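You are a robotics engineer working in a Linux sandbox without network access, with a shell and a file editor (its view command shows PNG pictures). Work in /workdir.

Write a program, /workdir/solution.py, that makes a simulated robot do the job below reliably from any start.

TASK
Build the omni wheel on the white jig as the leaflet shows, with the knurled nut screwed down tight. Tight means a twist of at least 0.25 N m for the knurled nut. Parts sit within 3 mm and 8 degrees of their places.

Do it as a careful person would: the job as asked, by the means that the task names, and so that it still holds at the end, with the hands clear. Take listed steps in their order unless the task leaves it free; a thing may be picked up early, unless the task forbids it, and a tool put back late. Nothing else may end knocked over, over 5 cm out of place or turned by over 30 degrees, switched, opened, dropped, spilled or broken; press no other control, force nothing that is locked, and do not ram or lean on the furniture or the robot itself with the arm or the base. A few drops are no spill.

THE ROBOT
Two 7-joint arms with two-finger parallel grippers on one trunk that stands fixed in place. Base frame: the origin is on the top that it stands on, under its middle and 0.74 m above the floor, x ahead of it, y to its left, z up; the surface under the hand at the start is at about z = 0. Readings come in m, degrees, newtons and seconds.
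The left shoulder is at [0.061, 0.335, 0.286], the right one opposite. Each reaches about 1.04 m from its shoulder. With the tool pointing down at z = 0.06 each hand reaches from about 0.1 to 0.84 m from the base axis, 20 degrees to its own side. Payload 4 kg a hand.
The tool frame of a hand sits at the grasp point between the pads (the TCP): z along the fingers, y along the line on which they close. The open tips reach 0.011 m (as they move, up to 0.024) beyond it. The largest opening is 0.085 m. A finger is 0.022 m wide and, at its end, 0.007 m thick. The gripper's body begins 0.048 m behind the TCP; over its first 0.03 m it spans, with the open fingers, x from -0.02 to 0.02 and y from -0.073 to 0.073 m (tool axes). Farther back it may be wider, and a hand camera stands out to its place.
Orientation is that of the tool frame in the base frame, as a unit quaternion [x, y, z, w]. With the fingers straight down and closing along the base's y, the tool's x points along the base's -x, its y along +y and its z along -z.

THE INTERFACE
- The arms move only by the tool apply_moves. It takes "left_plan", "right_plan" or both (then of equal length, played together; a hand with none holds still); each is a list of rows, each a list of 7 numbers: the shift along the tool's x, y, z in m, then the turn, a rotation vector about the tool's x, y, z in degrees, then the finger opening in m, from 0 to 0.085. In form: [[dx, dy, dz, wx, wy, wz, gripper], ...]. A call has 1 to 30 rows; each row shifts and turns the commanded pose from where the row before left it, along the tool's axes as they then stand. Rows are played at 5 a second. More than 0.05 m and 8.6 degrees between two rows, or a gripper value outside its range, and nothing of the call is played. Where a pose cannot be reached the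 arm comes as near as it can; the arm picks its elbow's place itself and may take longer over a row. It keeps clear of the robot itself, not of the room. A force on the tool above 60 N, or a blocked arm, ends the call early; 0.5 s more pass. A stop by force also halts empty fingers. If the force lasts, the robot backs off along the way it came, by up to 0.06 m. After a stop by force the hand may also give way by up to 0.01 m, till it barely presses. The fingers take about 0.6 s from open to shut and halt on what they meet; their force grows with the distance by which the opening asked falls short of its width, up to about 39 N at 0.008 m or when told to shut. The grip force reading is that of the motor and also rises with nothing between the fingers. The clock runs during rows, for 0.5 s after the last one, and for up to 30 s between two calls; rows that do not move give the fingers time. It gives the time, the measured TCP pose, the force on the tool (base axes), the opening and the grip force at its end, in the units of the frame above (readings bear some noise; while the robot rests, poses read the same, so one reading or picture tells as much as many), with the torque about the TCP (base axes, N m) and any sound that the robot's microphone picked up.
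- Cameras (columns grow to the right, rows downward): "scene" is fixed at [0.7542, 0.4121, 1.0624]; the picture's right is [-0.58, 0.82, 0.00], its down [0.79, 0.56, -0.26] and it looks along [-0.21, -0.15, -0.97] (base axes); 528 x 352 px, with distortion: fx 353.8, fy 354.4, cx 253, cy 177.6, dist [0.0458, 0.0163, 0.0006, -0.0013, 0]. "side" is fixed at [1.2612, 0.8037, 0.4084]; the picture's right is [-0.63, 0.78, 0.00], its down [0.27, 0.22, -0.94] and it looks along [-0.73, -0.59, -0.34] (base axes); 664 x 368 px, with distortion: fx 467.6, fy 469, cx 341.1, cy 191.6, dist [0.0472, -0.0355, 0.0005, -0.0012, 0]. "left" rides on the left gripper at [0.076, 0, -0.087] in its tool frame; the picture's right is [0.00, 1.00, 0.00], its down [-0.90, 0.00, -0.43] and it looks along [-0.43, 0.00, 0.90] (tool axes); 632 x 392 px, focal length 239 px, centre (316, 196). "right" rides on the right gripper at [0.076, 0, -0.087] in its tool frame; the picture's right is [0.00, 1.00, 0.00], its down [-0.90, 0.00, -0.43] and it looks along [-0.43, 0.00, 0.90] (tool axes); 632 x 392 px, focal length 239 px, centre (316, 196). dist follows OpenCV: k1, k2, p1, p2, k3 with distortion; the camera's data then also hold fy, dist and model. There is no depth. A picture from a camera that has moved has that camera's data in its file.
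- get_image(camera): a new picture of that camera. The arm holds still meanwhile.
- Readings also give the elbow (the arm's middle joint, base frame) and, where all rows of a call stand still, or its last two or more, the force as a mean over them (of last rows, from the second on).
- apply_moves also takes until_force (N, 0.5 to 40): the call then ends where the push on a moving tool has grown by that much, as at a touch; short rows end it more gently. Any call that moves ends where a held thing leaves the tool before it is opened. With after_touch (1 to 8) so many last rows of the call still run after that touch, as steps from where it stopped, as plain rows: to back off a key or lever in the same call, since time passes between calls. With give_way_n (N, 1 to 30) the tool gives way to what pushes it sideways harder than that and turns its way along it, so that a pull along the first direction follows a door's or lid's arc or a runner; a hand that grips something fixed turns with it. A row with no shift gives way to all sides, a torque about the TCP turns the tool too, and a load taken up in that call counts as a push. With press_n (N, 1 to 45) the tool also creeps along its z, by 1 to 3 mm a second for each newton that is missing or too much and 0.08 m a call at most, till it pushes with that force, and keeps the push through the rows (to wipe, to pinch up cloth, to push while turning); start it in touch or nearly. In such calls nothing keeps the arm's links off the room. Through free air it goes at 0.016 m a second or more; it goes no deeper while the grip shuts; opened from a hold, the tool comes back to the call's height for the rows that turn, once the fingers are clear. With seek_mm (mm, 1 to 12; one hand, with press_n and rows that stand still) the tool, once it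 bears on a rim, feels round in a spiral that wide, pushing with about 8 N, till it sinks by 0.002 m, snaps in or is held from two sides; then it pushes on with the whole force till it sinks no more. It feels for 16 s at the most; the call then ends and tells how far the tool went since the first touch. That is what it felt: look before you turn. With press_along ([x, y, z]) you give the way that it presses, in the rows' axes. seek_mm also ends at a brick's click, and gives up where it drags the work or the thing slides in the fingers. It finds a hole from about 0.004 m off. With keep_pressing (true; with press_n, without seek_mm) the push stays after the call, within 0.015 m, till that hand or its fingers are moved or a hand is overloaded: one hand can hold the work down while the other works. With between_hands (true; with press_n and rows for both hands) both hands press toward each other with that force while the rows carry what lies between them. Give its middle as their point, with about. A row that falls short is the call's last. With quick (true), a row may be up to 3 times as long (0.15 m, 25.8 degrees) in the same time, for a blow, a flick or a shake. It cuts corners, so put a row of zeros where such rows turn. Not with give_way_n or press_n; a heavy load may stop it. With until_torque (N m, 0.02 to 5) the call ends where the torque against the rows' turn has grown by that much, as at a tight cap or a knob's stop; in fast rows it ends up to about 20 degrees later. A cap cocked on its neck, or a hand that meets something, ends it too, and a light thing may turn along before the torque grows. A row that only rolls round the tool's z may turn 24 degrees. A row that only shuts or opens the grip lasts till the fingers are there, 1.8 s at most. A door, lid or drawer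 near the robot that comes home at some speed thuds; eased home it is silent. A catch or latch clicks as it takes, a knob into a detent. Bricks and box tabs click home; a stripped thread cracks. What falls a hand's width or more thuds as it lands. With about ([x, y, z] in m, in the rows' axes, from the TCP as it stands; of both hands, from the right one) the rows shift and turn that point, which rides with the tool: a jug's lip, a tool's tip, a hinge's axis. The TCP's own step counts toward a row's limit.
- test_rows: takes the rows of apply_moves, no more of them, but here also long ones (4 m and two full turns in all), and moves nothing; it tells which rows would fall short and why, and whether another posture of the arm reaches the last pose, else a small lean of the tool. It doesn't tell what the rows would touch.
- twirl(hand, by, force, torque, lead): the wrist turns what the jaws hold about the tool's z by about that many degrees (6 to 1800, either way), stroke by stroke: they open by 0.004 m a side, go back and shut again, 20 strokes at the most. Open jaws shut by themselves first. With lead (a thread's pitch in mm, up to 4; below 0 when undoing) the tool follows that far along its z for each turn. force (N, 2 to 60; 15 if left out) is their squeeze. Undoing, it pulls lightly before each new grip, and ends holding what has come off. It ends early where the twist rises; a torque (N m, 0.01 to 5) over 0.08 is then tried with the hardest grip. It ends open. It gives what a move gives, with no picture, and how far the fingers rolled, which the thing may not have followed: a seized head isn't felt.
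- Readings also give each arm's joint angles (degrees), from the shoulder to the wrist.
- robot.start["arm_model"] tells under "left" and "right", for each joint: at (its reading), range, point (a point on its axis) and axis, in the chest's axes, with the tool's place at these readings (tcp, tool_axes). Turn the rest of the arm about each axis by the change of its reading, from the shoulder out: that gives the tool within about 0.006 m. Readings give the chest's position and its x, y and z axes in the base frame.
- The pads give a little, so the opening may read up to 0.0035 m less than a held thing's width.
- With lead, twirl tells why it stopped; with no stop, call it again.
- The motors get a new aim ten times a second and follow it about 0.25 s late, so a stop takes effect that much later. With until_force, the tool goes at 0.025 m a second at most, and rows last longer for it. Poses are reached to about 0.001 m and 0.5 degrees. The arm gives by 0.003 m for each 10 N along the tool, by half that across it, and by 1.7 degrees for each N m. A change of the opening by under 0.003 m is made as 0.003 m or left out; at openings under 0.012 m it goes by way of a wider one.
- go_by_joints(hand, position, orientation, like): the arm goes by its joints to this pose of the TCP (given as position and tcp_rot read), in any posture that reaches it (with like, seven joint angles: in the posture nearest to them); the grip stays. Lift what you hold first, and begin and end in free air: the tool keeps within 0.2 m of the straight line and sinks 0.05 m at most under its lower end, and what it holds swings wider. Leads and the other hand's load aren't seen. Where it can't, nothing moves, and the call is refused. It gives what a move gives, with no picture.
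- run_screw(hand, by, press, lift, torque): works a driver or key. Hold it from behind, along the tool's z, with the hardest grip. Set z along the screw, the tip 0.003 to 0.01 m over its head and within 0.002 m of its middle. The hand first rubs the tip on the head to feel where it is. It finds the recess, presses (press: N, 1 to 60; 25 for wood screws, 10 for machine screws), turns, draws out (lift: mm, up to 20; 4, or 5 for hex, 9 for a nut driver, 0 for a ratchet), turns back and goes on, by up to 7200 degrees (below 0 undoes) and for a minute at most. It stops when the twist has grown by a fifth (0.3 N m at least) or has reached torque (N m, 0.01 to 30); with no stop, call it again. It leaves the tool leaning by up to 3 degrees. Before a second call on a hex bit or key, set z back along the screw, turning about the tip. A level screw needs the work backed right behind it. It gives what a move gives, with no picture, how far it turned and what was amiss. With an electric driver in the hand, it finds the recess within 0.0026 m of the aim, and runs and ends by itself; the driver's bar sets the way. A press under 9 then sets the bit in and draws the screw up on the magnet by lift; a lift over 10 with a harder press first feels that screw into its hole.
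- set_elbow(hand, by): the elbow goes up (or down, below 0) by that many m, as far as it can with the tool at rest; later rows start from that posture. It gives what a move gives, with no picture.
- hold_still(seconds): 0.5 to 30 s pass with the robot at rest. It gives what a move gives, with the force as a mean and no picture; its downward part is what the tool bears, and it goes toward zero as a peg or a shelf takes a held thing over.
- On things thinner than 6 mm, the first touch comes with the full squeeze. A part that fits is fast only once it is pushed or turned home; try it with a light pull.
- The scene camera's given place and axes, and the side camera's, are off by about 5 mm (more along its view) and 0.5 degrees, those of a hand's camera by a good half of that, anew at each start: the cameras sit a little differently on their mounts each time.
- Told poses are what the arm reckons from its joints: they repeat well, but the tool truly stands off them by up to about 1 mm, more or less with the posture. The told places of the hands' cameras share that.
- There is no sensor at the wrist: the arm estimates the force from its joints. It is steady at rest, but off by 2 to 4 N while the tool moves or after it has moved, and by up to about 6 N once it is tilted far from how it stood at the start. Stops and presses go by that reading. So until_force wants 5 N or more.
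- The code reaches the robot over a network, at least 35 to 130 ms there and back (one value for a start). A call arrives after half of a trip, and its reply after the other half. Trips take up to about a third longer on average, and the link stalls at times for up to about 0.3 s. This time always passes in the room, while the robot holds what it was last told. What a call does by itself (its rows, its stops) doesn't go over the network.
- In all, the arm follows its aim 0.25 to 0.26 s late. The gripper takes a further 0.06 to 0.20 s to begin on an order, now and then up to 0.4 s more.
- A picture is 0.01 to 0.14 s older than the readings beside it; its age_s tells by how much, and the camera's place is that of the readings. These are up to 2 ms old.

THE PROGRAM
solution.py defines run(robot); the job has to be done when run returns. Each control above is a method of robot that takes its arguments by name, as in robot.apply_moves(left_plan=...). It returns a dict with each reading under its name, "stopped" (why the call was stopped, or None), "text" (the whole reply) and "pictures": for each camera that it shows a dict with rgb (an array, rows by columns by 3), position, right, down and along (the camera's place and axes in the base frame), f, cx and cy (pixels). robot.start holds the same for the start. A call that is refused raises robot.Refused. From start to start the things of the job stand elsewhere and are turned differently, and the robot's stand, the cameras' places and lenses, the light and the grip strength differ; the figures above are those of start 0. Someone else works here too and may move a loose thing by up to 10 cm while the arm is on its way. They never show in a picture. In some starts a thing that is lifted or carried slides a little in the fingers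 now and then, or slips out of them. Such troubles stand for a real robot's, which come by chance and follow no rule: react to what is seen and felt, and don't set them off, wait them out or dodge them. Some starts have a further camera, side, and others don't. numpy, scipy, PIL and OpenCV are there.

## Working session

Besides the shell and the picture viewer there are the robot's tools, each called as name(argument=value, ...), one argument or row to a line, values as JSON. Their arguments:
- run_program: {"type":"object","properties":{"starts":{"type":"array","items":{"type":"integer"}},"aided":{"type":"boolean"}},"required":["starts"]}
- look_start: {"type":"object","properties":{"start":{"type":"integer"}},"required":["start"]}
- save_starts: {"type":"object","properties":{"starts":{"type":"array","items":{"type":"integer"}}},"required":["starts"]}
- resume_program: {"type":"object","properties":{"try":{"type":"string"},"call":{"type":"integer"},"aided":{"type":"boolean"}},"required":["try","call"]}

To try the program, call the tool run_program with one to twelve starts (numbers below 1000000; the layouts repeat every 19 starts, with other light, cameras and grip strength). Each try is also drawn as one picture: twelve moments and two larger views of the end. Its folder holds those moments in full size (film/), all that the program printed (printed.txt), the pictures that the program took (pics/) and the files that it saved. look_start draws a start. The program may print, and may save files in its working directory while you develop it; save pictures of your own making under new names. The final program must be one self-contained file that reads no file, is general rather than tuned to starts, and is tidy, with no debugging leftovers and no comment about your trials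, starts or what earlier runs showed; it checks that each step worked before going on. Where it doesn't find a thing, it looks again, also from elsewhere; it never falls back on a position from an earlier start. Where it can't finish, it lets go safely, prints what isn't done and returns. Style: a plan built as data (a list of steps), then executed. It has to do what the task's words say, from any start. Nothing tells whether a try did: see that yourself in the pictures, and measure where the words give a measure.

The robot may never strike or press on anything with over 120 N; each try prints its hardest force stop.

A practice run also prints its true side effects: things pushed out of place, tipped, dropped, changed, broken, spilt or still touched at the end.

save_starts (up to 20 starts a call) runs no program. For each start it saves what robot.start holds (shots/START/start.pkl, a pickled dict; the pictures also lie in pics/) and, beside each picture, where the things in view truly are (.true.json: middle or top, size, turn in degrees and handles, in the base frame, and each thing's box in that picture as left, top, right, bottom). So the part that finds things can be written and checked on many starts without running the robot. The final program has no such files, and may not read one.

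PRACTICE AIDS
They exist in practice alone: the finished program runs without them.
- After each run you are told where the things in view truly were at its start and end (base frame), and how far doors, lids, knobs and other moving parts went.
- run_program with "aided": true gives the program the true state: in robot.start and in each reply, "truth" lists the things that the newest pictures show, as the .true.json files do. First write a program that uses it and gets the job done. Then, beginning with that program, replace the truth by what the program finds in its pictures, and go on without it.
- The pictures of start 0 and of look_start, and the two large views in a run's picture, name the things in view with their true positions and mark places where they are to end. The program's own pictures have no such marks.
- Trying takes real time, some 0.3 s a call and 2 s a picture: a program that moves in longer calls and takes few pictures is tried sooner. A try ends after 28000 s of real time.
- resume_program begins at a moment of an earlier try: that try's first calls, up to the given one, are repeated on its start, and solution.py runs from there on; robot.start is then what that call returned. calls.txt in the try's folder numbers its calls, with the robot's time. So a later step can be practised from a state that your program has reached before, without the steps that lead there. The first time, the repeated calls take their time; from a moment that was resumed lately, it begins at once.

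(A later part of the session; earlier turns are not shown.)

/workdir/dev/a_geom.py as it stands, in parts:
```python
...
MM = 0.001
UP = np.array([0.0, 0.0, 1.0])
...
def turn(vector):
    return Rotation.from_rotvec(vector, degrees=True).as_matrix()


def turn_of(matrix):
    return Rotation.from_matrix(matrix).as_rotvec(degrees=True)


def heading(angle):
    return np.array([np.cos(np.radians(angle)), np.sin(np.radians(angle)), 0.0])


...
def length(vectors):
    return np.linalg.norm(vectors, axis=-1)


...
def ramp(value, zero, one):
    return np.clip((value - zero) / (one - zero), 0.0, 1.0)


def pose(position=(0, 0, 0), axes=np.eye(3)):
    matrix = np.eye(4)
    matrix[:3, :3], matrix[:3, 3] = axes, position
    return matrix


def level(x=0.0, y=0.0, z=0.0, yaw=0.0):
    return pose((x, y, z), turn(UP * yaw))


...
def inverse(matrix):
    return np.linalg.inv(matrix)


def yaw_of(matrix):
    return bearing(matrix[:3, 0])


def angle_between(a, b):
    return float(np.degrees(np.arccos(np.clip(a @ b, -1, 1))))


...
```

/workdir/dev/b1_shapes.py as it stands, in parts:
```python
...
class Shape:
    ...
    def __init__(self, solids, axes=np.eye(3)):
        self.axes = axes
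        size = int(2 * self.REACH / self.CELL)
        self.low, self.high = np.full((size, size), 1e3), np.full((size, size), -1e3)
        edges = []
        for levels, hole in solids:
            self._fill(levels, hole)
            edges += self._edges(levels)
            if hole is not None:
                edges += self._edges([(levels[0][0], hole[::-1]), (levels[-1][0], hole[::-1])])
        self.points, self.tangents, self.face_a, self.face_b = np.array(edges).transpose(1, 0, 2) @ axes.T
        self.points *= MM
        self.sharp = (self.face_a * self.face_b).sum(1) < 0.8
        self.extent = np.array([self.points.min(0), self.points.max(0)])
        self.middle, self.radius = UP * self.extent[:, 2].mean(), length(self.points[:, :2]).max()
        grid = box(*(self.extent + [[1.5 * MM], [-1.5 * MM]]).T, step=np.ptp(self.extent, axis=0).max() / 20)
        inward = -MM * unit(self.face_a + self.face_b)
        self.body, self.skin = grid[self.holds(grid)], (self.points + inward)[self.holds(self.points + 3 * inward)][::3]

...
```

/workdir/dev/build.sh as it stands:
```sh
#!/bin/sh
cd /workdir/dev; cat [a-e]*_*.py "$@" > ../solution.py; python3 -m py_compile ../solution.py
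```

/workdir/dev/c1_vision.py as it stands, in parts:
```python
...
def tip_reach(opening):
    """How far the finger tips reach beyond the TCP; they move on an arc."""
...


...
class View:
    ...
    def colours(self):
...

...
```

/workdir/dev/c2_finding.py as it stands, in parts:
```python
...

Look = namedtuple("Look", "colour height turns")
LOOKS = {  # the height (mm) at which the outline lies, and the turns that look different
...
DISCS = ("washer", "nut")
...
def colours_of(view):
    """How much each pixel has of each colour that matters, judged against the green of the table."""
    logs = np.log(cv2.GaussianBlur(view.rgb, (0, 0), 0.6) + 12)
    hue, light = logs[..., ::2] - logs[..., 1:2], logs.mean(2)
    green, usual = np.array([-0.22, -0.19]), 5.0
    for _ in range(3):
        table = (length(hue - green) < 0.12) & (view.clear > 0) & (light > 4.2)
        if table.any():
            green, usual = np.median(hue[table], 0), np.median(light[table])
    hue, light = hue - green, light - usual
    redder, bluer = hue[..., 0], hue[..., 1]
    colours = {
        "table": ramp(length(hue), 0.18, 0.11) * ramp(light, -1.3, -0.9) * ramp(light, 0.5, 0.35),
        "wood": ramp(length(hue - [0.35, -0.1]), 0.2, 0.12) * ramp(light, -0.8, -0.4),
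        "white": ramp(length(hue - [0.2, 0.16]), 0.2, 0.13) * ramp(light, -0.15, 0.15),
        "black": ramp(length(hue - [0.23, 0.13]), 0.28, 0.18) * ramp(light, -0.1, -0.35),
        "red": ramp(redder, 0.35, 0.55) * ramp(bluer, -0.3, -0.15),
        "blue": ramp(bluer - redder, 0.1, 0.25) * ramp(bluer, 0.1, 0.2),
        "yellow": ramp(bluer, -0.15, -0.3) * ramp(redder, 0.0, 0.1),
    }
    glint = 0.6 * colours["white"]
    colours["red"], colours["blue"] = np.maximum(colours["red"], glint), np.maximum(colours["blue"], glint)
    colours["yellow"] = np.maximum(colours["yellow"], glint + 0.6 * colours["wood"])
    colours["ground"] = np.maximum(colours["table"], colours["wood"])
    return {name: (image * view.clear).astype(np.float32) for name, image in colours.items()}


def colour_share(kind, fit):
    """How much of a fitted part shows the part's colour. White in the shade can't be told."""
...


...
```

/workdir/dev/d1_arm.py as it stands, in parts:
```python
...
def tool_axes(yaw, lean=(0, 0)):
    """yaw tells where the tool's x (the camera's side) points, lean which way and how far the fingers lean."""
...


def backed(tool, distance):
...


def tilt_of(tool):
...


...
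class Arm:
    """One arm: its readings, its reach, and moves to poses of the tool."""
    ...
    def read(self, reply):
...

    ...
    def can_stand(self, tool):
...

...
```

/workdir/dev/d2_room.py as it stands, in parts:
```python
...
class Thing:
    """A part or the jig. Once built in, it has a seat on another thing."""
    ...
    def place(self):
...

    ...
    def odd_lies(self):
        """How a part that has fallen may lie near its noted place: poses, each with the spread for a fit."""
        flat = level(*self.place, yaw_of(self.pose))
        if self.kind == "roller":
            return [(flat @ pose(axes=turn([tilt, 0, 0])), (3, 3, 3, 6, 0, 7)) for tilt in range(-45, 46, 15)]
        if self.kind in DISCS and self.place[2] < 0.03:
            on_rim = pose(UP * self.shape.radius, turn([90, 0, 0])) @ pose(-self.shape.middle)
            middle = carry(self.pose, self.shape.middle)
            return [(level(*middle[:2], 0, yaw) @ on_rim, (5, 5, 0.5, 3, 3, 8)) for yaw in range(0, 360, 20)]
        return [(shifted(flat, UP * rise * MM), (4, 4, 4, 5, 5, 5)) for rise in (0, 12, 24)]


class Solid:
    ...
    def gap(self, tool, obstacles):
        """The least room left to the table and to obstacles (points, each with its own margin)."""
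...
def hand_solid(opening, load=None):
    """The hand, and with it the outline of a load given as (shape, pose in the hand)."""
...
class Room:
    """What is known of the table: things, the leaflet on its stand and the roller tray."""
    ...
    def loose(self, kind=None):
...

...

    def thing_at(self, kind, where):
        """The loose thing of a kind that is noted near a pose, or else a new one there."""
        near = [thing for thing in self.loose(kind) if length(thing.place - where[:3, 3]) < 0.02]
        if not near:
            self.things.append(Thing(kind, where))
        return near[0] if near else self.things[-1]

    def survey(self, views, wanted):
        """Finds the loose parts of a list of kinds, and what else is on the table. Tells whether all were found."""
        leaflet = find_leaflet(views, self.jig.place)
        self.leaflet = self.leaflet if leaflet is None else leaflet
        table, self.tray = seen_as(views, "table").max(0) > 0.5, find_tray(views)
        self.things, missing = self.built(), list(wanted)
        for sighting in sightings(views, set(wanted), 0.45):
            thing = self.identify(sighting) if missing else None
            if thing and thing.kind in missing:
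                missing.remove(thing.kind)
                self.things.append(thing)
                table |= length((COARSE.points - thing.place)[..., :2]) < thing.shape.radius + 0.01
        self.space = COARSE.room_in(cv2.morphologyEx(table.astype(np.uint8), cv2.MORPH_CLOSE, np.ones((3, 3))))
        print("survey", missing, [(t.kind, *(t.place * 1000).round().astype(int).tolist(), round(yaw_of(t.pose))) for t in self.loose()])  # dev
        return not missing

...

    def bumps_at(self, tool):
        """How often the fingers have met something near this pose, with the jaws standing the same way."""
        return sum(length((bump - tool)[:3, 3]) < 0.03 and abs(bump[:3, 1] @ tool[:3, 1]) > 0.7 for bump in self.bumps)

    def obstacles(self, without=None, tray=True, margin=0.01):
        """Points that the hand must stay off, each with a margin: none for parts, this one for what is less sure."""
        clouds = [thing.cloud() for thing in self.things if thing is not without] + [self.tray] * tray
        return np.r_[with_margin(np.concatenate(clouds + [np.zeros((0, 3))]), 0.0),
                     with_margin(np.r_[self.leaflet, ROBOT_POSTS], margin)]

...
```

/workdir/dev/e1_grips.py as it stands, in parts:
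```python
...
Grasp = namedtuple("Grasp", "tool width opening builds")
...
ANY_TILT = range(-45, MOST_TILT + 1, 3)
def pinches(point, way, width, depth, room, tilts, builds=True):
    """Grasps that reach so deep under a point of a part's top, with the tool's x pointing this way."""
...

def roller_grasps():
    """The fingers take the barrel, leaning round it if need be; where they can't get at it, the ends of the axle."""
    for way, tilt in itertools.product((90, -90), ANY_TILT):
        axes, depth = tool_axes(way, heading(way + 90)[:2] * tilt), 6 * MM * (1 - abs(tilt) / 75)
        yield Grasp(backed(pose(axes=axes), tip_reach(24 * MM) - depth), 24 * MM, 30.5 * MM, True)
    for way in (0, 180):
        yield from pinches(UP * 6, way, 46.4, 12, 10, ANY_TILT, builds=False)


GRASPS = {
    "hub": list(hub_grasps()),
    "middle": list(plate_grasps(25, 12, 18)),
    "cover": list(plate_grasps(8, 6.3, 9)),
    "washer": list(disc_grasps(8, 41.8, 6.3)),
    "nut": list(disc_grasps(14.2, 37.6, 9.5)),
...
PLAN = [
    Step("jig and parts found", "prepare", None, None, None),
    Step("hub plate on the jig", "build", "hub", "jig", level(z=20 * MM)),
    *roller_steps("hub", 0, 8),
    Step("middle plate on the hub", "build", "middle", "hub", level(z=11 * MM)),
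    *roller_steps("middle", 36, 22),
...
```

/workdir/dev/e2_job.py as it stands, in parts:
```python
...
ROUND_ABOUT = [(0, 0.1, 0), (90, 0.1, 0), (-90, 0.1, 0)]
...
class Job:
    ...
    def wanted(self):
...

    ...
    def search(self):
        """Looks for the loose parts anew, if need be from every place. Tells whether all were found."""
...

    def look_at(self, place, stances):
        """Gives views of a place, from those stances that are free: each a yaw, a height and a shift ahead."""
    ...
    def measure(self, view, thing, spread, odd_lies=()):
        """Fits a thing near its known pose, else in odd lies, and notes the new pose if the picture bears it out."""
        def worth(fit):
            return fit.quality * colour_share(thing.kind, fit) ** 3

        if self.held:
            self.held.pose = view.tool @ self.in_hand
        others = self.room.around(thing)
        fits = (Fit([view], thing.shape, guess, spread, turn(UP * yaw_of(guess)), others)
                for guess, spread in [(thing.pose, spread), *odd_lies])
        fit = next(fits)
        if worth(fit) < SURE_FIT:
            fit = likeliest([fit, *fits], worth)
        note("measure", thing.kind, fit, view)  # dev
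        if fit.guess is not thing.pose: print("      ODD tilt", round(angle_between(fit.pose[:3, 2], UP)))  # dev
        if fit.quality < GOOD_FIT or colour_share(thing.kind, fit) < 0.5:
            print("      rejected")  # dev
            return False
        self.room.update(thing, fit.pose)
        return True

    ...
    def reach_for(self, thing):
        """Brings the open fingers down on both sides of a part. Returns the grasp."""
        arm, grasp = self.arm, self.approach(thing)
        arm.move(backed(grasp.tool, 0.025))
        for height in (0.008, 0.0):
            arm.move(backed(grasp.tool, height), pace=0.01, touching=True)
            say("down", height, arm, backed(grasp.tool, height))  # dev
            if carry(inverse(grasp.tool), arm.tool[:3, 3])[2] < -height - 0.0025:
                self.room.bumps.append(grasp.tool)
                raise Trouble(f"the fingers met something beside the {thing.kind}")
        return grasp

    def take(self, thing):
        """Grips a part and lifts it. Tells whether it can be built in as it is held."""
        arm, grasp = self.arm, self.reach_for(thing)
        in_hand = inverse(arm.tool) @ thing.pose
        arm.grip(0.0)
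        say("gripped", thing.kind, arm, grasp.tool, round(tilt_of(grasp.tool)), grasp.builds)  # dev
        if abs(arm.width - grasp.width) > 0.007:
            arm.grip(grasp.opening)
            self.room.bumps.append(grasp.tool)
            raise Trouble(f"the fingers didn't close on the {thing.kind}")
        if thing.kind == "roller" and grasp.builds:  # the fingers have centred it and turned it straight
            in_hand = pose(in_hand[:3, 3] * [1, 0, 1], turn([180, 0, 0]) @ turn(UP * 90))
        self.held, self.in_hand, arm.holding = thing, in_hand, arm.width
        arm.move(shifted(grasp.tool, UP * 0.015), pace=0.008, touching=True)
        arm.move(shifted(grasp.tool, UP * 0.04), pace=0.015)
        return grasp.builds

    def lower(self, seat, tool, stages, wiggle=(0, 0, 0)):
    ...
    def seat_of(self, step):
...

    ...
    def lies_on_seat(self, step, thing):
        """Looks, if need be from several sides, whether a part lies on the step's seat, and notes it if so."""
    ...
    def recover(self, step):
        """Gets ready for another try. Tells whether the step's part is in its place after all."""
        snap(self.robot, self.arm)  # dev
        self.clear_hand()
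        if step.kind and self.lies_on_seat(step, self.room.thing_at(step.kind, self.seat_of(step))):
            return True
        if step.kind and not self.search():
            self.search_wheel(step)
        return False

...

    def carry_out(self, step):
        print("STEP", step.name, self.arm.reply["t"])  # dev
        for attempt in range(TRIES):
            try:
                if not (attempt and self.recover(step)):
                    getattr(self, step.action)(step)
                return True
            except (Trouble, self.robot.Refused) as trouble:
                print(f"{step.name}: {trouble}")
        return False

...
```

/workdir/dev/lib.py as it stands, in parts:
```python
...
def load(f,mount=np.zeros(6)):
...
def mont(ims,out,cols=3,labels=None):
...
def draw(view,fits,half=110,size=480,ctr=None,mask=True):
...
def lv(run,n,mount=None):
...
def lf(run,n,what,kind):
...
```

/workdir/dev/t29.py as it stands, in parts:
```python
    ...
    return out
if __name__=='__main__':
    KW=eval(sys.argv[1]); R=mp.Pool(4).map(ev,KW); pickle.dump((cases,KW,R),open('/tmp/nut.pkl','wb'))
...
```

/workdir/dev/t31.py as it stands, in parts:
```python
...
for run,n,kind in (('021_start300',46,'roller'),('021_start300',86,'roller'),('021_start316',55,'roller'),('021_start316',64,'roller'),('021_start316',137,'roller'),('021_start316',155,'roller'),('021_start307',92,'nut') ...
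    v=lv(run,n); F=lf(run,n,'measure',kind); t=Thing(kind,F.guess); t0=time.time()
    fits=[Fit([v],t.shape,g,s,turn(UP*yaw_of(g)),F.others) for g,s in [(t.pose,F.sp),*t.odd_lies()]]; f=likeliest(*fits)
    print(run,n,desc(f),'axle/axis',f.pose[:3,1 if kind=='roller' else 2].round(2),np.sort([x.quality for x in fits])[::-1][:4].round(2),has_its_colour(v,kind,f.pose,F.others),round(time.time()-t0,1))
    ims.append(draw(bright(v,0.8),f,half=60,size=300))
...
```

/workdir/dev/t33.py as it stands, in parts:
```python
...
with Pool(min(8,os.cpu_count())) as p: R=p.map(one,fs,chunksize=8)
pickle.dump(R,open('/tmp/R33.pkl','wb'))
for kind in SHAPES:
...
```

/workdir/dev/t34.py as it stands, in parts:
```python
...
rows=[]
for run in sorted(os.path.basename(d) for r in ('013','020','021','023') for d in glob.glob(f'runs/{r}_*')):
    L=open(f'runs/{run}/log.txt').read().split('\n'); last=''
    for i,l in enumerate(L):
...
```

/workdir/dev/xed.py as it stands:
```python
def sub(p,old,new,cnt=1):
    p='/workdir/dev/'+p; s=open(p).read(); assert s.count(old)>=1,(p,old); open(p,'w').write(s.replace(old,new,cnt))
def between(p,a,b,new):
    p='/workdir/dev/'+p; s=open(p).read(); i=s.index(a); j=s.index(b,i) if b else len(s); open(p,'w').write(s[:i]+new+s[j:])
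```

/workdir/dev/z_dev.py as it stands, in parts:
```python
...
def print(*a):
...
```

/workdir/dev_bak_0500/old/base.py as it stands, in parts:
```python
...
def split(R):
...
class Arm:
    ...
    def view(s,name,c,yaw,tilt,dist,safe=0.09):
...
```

View /workdir/t.png

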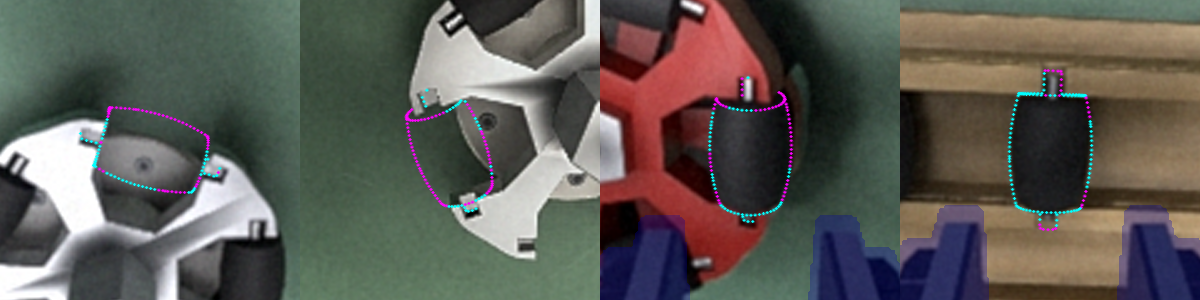

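```bash
cd /workdir/dev; cat > /tmp/e.py <<'E'
from xed import *
sub('b1_shapes.py','self.points + 3 * inward','self.points + 8 * inward')
between('d2_room.py','''        if self.kind == "roller":
            return [(flat''','        if self.kind in DISCS and','''        if self.kind == "roller":  # flat at any height, or with one end propped up
            propped = [flat @ pose(UP * 3 * MM, turn([tilt, 0, 0])) for tilt in (-38, -28, 28, 38)]
            return [(flat, (3, 3, 3, 0, 0, 10))] + [(lie, (3, 3, 1, 1.5, 0, 7)) for lie in propped]
''')
between('d2_room.py','    def thing_at','    def survey','')
between('e2_job.py','''        if step.kind and self.lies_on_seat''','    def carry_out','''        if not step.kind or self.search() or len(self.room.loose(step.kind)) == self.wanted().count(step.kind):
            return False
        thing = Thing(step.kind, self.seat_of(step))
        self.room.things.append(thing)
        if self.lies_on_seat(step, thing):
            return True
        thing.pose = self.seat_of(step)  # it may lie askew on the wheel
        views = self.look_at(thing.place, ROUND_ABOUT)
        if not any(self.measure(view, thing, (3, 3, 3, 3, 3, 5), thing.odd_lies()) for view in views):
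            self.room.things.remove(thing)
        return False

''')
E
PYTHONPATH=. python3 /tmp/e.py; sh build.sh z_dev.py; cd ..; export OMP_NUM_THREADS=1 OPENBLAS_NUM_THREADS=1;  python3 dev/t34.py; sed -i "s/F=lf(run,n,'measure',kind); t=Thing(kind,F.guess); t0=time.time()/F=lf(run,n,'measure',kind); t=Thing(kind,F.guess); t0=time.time(); worth=lambda f:f.quality*colour_share(kind,f)**3/; s/f=likeliest(\*fits)/f=likeliest(fits,worth)/; s/np.sort(\[x.quality for x in fits\])\[::-1\]\[:4\].round(2),has_its_colour(v,kind,f.pose,F.others)/round(worth(fits[0]),2),round(worth(f),2)/" dev/t31.py; python3 dev/t31.py; python3 dev/t33.py
```

```text
False go 137
[[  0.26   0.46   0.67   0.78   0.82]
 [  0.29   0.96   0.98   0.99   1.  ]
 [  0.01   0.44   0.62   0.74   0.77]
 [ 32.16  37.18  49.61  68.39 166.49]]
False snap 107
[[  0.21   0.21   0.27   0.35   0.39]
 [  0.02   0.11   0.34   0.6    0.73]
 [  0.     0.     0.01   0.05   0.13]
 [ 63.39  69.31  98.6  179.11 194.12]]
True go 130
[[ 0.22  0.36  0.54  0.66  0.71]
 [ 0.85  0.89  0.93  0.96  0.97]
 [ 0.19  0.29  0.43  0.55  0.59]
 [24.65 34.87 46.91 61.76 72.31]]
True snap 53
[[  0.21   0.22   0.33   0.46   0.56]
 [  0.05   0.05   0.12   0.2    0.21]
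 [  0.     0.     0.     0.     0.  ]
 [ 45.66  52.14  63.56 129.1  146.38]]
[(0.52, 0.29, '023_start311', 93, 107), (0.52, 0.3, '023_start311', 102, 108), (0.53, 0.26, '021_start307', 38, 108), (0.53, 0.29, '023_start311', 65, 108), (0.54, 0.27, '023_start311', 84, 108), (0.57, 0.21, '021_start316', 71, 111), (0.59, 0.21, '021_start316', 98, 112), (0.59, 0.21, '021_start316', 107, 113), (0.6, 0.21, '021_start300', 80, 113), (0.6, 0.37, '023_start300', 79, 113), (0.64, 0.22, '021_start300', 98, 112), (0.65, 0.28, '021_start300', 58, 109), (0.69, 0.38, '021_start316', 67, 107), (0.73, 0.33, '021_start300', 67, 109)]
[312.32 259.03  17.96] yaw 1.39 tilt [0. 0.] q 0.48 n 139 0.96
[312.33 258.81  17.55] yaw 1.43 tilt [0. 0.] q 0.50 n 139 0.96
[312.27 259.21  20.33] yaw 0.94 tilt [  0.     -34.2081] q 0.43 n 145 0.94
[312.33 259.14  20.14] yaw 1.59 tilt [  0.     -26.1288] q 0.52 n 120 0.94
[312.24 258.69  21.32] yaw 2.46 tilt [-0.0573 25.4985] q 0.39 n 140 0.99
[312.29 260.45  21.07] yaw 2.68 tilt [-0.     34.5519] q 0.31 n 138 0.98
hub 370 370 0.0; middle 310 310 0.0; cover 250 250 0.0; washer 888 888 0.0; nut 888 888 0.0; roller 74 148 0.0; 
021_start300 46 [331.02 178.94  21.22] yaw 13.12 tilt [-0.     26.5299] q 0.61 n 120 axle/axis [-0.2   0.86  0.46] 0.43 0.56 0.2
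021_start300 86 [333.48 179.62  21.14] yaw 14.74 tilt [-0.     26.4726] q 0.60 n 120 axle/axis [-0.23  0.86  0.46] 0.44 0.56 0.2
021_start316 55 [392.58 177.71  21.33] yaw 171.03 tilt [  0.1146 -34.38  ] q 0.53 n 140 axle/axis [-0.13 -0.79 -0.6 ] 0.17 0.52 0.2
021_start316 64 [392.44 177.74  21.33] yaw 171.00 tilt [  0.1146 -34.38  ] q 0.52 n 139 axle/axis [-0.13 -0.79 -0.6 ] 0.12 0.5 0.2
021_start316 137 [389.91 176.05  21.02] yaw 179.56 tilt [ -0.2292 -29.0511] q 0.52 n 142 axle/axis [-0.   -0.86 -0.51] 0.18 0.48 0.2
021_start316 155 [415.39 217.21  17.86] yaw 74.48 tilt [0. 0.] q 0.40 n 141 axle/axis [-0.96  0.27  0.  ] 0.39 0.39 0.2
021_start307 92 [  59.58 -156.36   18.69] yaw -131.51 tilt [-0.  57.3] q 0.50 n 155 axle/axis [-0.75  0.66  0.01] 0.02 0.42 0.3
021_start307 119 [  60.91 -156.98   18.84] yaw -127.89 tilt [ 0.1146 57.2427] q 0.48 n 155 axle/axis [-0.79  0.61 -0.04] 0.02 0.46 0.3
1336 2
jig False 20 q [0.58 0.61 0.69] share [1. 1. 1.] odd-own [-0.69 -0.61 -0.58]
hub True 20 q [0.55 0.58 0.68] share [1. 1. 1.] odd-own [0.   0.01 0.01]
hub False 285 q [0.35 0.5  0.68] share [1. 1. 1.] odd-own [-0.68 -0.5  -0.35]
middle True 33 q [0.44 0.48 0.62] share [0.94 0.94 0.98] odd-own [0.   0.01 0.01]
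middle False 243 q [0.48 0.59 0.69] share [0.88 0.94 0.97] odd-own [-0.63 -0.5  -0.4 ]
cover True 40 q [0.55 0.57 0.66] share [0.94 0.94 0.98] odd-own [0.01 0.01 0.01]
cover False 23 q [0.61 0.63 0.72] share [0.01 0.01 0.95] odd-own [-0.59 -0.   -0.  ]
washer True 32 q [0.63 0.66 0.75] share [1. 1. 1.] odd-own [-0.63 -0.55 -0.5 ]
washer False 20 q [0.69 0.7  0.78] share [0.96 0.96 0.97] odd-own [-0.72 -0.64 -0.61]
nut True 40 q [0.38 0.42 0.57] share [0.71 0.73 0.99] odd-own [-0.29 -0.11 -0.03]
nut False 132 q [0.47 0.52 0.65] share [0.86 0.97 0.98] odd-own [-0.61 -0.48 -0.44]
roller True 200 q [0.42 0.48 0.61] share [0.92 0.94 0.96] odd-own [0.01 0.02 0.04]
roller False 200 q [0.33 0.44 0.61] share [0.85 0.9  0.96] odd-own [-0.52 -0.33 -0.28]
['020_start191', 49, 'cover', np.False_, 0.64, 0.01, 0.0, 0, False, 0.57, np.float64(0.0)]
['020_start191', 50, 'cover', np.False_, 0.69, 0.01, 0.0, 0, False, 0.34, np.float64(0.0)]
['020_start191', 51, 'cover', np.False_, 0.64, 0.01, 0.0, 0, False, 0.59, np.float64(0.0)]
```

```bash
cd /workdir; cat > dev/t35.py <<'E'
import sys; sys.path.insert(0,'dev')
from lib import *
R=[x for x in pickle.load(open('/tmp/R33.pkl','rb')) if x[2]=='nut']
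R.sort(key=lambda x:x[5]); ims=[]
for x in R[:8]: print(x[:2],np.round(x[4:8],2))
for x in R[:5]:
    v=lv(x[0],x[1]); F=lf(x[0],x[1],'measure','nut'); c=v.colours['yellow']
    ims.append(draw(v,F,half=50,size=240)); v.rgb=np.repeat(c[...,None]*255,3,2); ims.append(draw(v,F,half=50,size=240))
mont(ims[::2]+ims[1::2],'t.png',5)
E
python3 dev/t35.py
```

```text
('013_start108', 57) [0. 0. 0. 0.]
('013_start117', 58) [0. 0. 0. 0.]
('020_start194', 56) [0. 0. 0. 0.]
('020_start198', 62) [0. 0. 0. 0.]
('020_start207', 74) [0. 0. 0. 0.]
('020_start207', 83) [0. 0. 0. 0.]
('020_start194', 54) [0.04 0.   0.   0.  ]
('020_start203', 60) [0.21 0.34 0.01 0.  ]
```

View /workdir/t.png

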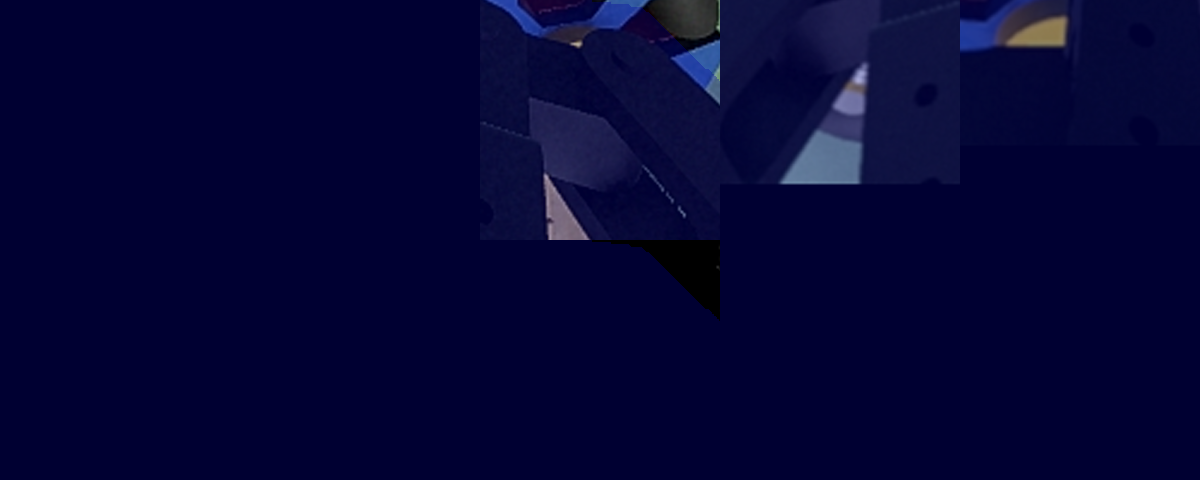

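```bash
cd /workdir; sed -i "s/if x\[2\]=='nut'\]/if x[2]=='nut' and x[4]>0.3]/" dev/t35.py; python3 dev/t35.py
```

```text
('020_start204', 60) [0.64 0.71 0.23 0.12]
('013_start104', 69) [0.68 0.71 0.25 0.13]
('020_start191', 67) [0.6  0.73 0.23 0.09]
('020_start202', 60) [0.55 0.77 0.25 0.14]
('020_start202', 58) [0.5  0.81 0.27 0.24]
('013_start113', 60) [0.64 0.84 0.38 0.21]
('020_start206', 58) [0.6  0.85 0.37 0.18]
('013_start102', 60) [0.68 0.86 0.44 0.  ]
```

View /workdir/t.png

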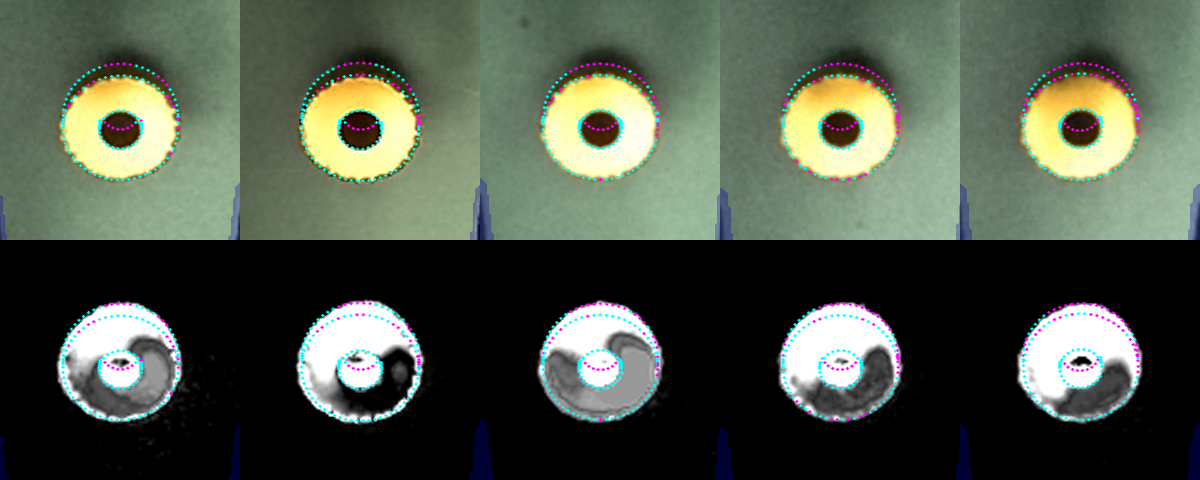

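```bash
cd /workdir/dev; cat > /tmp/e.py <<'E'
from xed import *
between('c2_finding.py','Look = namedtuple','DISCS =','''# How a part looks: its colour, the least share of it that has this colour in a picture (a shadow is partly black),
# the height (mm) at which its outline lies, and the turns that look different.
Look = namedtuple("Look", "colour share height turns")
LOOKS = {
    "jig": Look("white", 0.0, 5, [0]),
    "hub": Look("white", 0.0, 9, range(0, 72, 8)),
    "middle": Look("red", 0.5, 19, range(0, 72, 8)),
    "cover": Look("blue", 0.5, 6, range(0, 72, 8)),
    "washer": Look("yellow", 0.5, 6, [0]),
    "nut": Look("yellow", 0.5, 10, [0]),
    "roller": Look("black", 0.78, 17, range(0, 180, 15)),
}
''')
sub('c2_finding.py','''    glint = 0.6 * colours["white"]
''','''    glint, glare = 0.6 * colours["white"], ramp(view.rgb[..., :2].min(2), 225, 245)
''')
sub('c2_finding.py','np.maximum(colours["yellow"], glint + 0.6 * colours["wood"])','np.max([colours["yellow"], glint + 0.6 * colours["wood"], glare], 0)')
sub('e2_job.py','colour_share(thing.kind, fit) < 0.5','colour_share(thing.kind, fit) < LOOKS[thing.kind].share')
sub('e2_job.py','''        in_hand = inverse(arm.tool) @ thing.pose
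''','''        in_hand, lay_flat = inverse(arm.tool) @ thing.pose, angle_between(thing.pose[:3, 2], UP) < 10
''')
sub('e2_job.py','        return grasp.builds\n','        return grasp.builds and lay_flat\n')
sub('e2_job.py','''height - 0.0025:
                self.room.bumps.append(grasp.tool)''','''height - 0.0025:
                self.room.bumps.append(arm.tool)''')
between('d2_room.py','    def bumps_at','    def obstacles','''    def bumps_at(self, tool):
        """How often the fingers have met something near this pose or above it, with the jaws standing the same way."""
        return sum(length((bump - tool)[:3, 3]) < 0.03 and tool[2, 3] < bump[2, 3] + MM
                   and abs(bump[:3, 1] @ tool[:3, 1]) > 0.7 for bump in self.bumps)

''')
between('e1_grips.py','def roller_grasps','GRASPS = {','''def roller_grasps():
    """The fingers take the barrel, leaning round it if need be; in a tight place, its top or the ends of the axle."""
    for way, tilt in itertools.product((90, -90), ANY_TILT):
        axes, depth = tool_axes(way, heading(way + 90)[:2] * tilt), 6 * MM * (1 - abs(tilt) / 75)
        yield Grasp(backed(pose(axes=axes), tip_reach(24 * MM) - depth), 24 * MM, 30.5 * MM, True)
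    for way in (90, -90):
        yield from pinches(UP * 12, way, 23, 8.5, 7, [0], builds=False)
        yield from pinches(UP * 6, way + 90, 46.4, 12, 10, ANY_TILT, builds=False)


''')
E
PYTHONPATH=. python3 /tmp/e.py; sh build.sh z_dev.py; cd ..; cat > dev/t36.py <<'E'
import sys; sys.path.insert(0,'dev')
from lib import *
import re,io,contextlib
def mount_of(run):
    d=pickle.load(open(f'/workdir/runs/{run}/v015.pkl','rb')); M=inverse(d['told'])@d['camera']; return np.r_[M[:3,3],turn_of(M[:3,:3])]
def room_of(run,ns=(1,2,3),wanted=None):
    L=open(f'runs/{run}/log.txt').read(); m=re.search(r'mount \[.*?\] \[(.*?)\] (\S+)',L); p=np.array(m[1].split(),float)/1000
    room=Room(); room.things=[Thing('jig',level(*p,float(m[2])))]
    with contextlib.redirect_stdout(io.StringIO()): ok=room.survey([lv(run,n,mount_of(run)) for n in ns],wanted or [s.kind for s in PLAN if s.kind])
    return room,ok,L
if __name__=='__main__':
  for run in sorted(os.path.basename(d) for r in sys.argv[1:] for d in glob.glob(f'runs/{r}_*')):
    room,ok,L=room_of(run); l=[x for x in L.split('\n') if x.startswith('survey')][1]; old=eval(l[l.index('] ')+2:])
    print(run,ok,len(old),len(room.loose()),max(min([length(t.place[:2]*1000-o[1:3]) for t in room.loose(o[0])]+[999]) for o in old).round(1),end=' | ')
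E
export OMP_NUM_THREADS=1 OPENBLAS_NUM_THREADS=1; python3 dev/t36.py 013 020 023; echo; cat > dev/t37.py <<'E'
import sys; sys.path.insert(0,'dev')
from t36 import *
R=[x for x in pickle.load(open('/tmp/R33.pkl','rb')) if x[2]=='nut' and x[4]>0.3]; R.sort(key=lambda x:x[5])
for x in R[:8]:
    F=lf(x[0],x[1],'measure','nut'); F.views=[lv(x[0],x[1])]; print(round(colour_share('nut',F),2),end=' ')
print()
# the roller by the leaflet
room,ok,L=room_of('023_start311'); d=pickle.load(open('runs/023_start311/v070.pkl','rb'))
arm=Arm.__new__(Arm); arm.side=-1; arm.shoulder=np.array([.061,-.335,.286]); arm.aim=d['tool']; arm.roll=0
t=Thing('roller',level(.6693,-.0281,.012,68)); print(room.leaflet[:,0].max(),room.leaflet[:,1].min())
ob=room.obstacles(t,tray=False); out=[]
for g in GRASPS['roller']:
    T=t.pose@g.tool
    if arm.can_stand(T): out.append((round(hand_solid(g.opening).gap(T,ob)*1000,1),g.width,round(tilt_of(T)),round(yaw_of(T))))
print(sorted(out)[::-1][:8]); print(sorted([o for o in out if o[1]>0.04])[::-1][:8])
E
python3 dev/t37.py
```

```text
013_start100 True 15 15 0.5 | 013_start102 True 15 15 0.9 | 013_start104 True 15 15 0.6 | 013_start106 True 15 15 0.8 | 013_start108 True 15 15 0.6 | 013_start109 True 15 15 1.3 | 013_start113 True 15 15 1.3 | 013_start117 True 15 15 0.6 | 020_start190 True 15 15 1.6 | 020_start191 True 15 15 0.5 | 020_start194 True 15 15 1.4 | 020_start195 True 15 15 1.0 | 020_start198 True 15 15 1.2 | 020_start200 True 15 15 1.8 | 020_start202 True 15 15 1.3 | 020_start203 True 15 15 0.6 | 020_start204 True 15 15 1.1 | 020_start205 True 15 15 0.5 | 020_start206 True 15 15 0.7 | 020_start207 True 15 15 2.5 | 023_start300 True 15 15 1.3 | 023_start307 True 15 15 0.6 | 023_start311 True 15 15 0.6 | 023_start316 True 15 15 0.6 | 
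0.98 0.99 0.96 0.97 0.98 0.89 0.85 0.97 
0.6700000000000006 4.440892098500626e-16
[(np.float64(0.9), 0.0464, 30, 68), (np.float64(0.3), 0.0464, 57, 68), (np.float64(0.3), 0.0464, 54, 68), (np.float64(0.3), 0.0464, 33, 68), (np.float64(0.2), 0.0464, 51, 68), (np.float64(0.2), 0.0464, 27, 68), (np.float64(-0.1), 0.024, 24, -22), (np.float64(-0.2), 0.0464, 48, 68)]
[(np.float64(0.9), 0.0464, 30, 68), (np.float64(0.3), 0.0464, 57, 68), (np.float64(0.3), 0.0464, 54, 68), (np.float64(0.3), 0.0464, 33, 68), (np.float64(0.2), 0.0464, 51, 68), (np.float64(0.2), 0.0464, 27, 68), (np.float64(-0.2), 0.0464, 48, 68), (np.float64(-0.6), 0.0464, 45, 68)]
```

```bash
cd /workdir/dev; cat > /tmp/e.py <<'E'
from xed import *
between('e2_job.py','''        obstacles = room.obstacles(thing, tray=thing.kind''','    def choose','''        options.sort(key=drawbacks)
        for margin in (0.01, 0.003):
            obstacles = room.obstacles(thing, tray=thing.kind != "roller", margin=margin)
            for grasp in options:
                if hand_solid(grasp.opening).gap(grasp.tool, obstacles) > 0.001:
                    return grasp
        return None

''')
E
PYTHONPATH=. python3 /tmp/e.py; sh build.sh z_dev.py z_drop.py; cat > /workdir/dev/chk.py <<'E'
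import sys,re,glob,numpy as np
for d in sorted(glob.glob(f'/workdir/runs/{sys.argv[1]}_*')):
    import os; print(d,[f for f in os.listdir(d) if not f.startswith('v')])
E
python3 chk.py 023
```

```text
/workdir/runs/023_start300 ['log.txt', 'film', 'calls.txt', 'solution.py', 'printed.txt', 'pics', 'film.png']
/workdir/runs/023_start307 ['log.txt', 'film', 'calls.txt', 'solution.py', 'printed.txt', 'pics', 'film.png']
/workdir/runs/023_start311 ['log.txt', 'film', 'calls.txt', 'solution.py', 'printed.txt', 'pics', 'film.png']
/workdir/runs/023_start316 ['log.txt', 'film', 'calls.txt', 'solution.py', 'printed.txt', 'pics', 'film.png']
```

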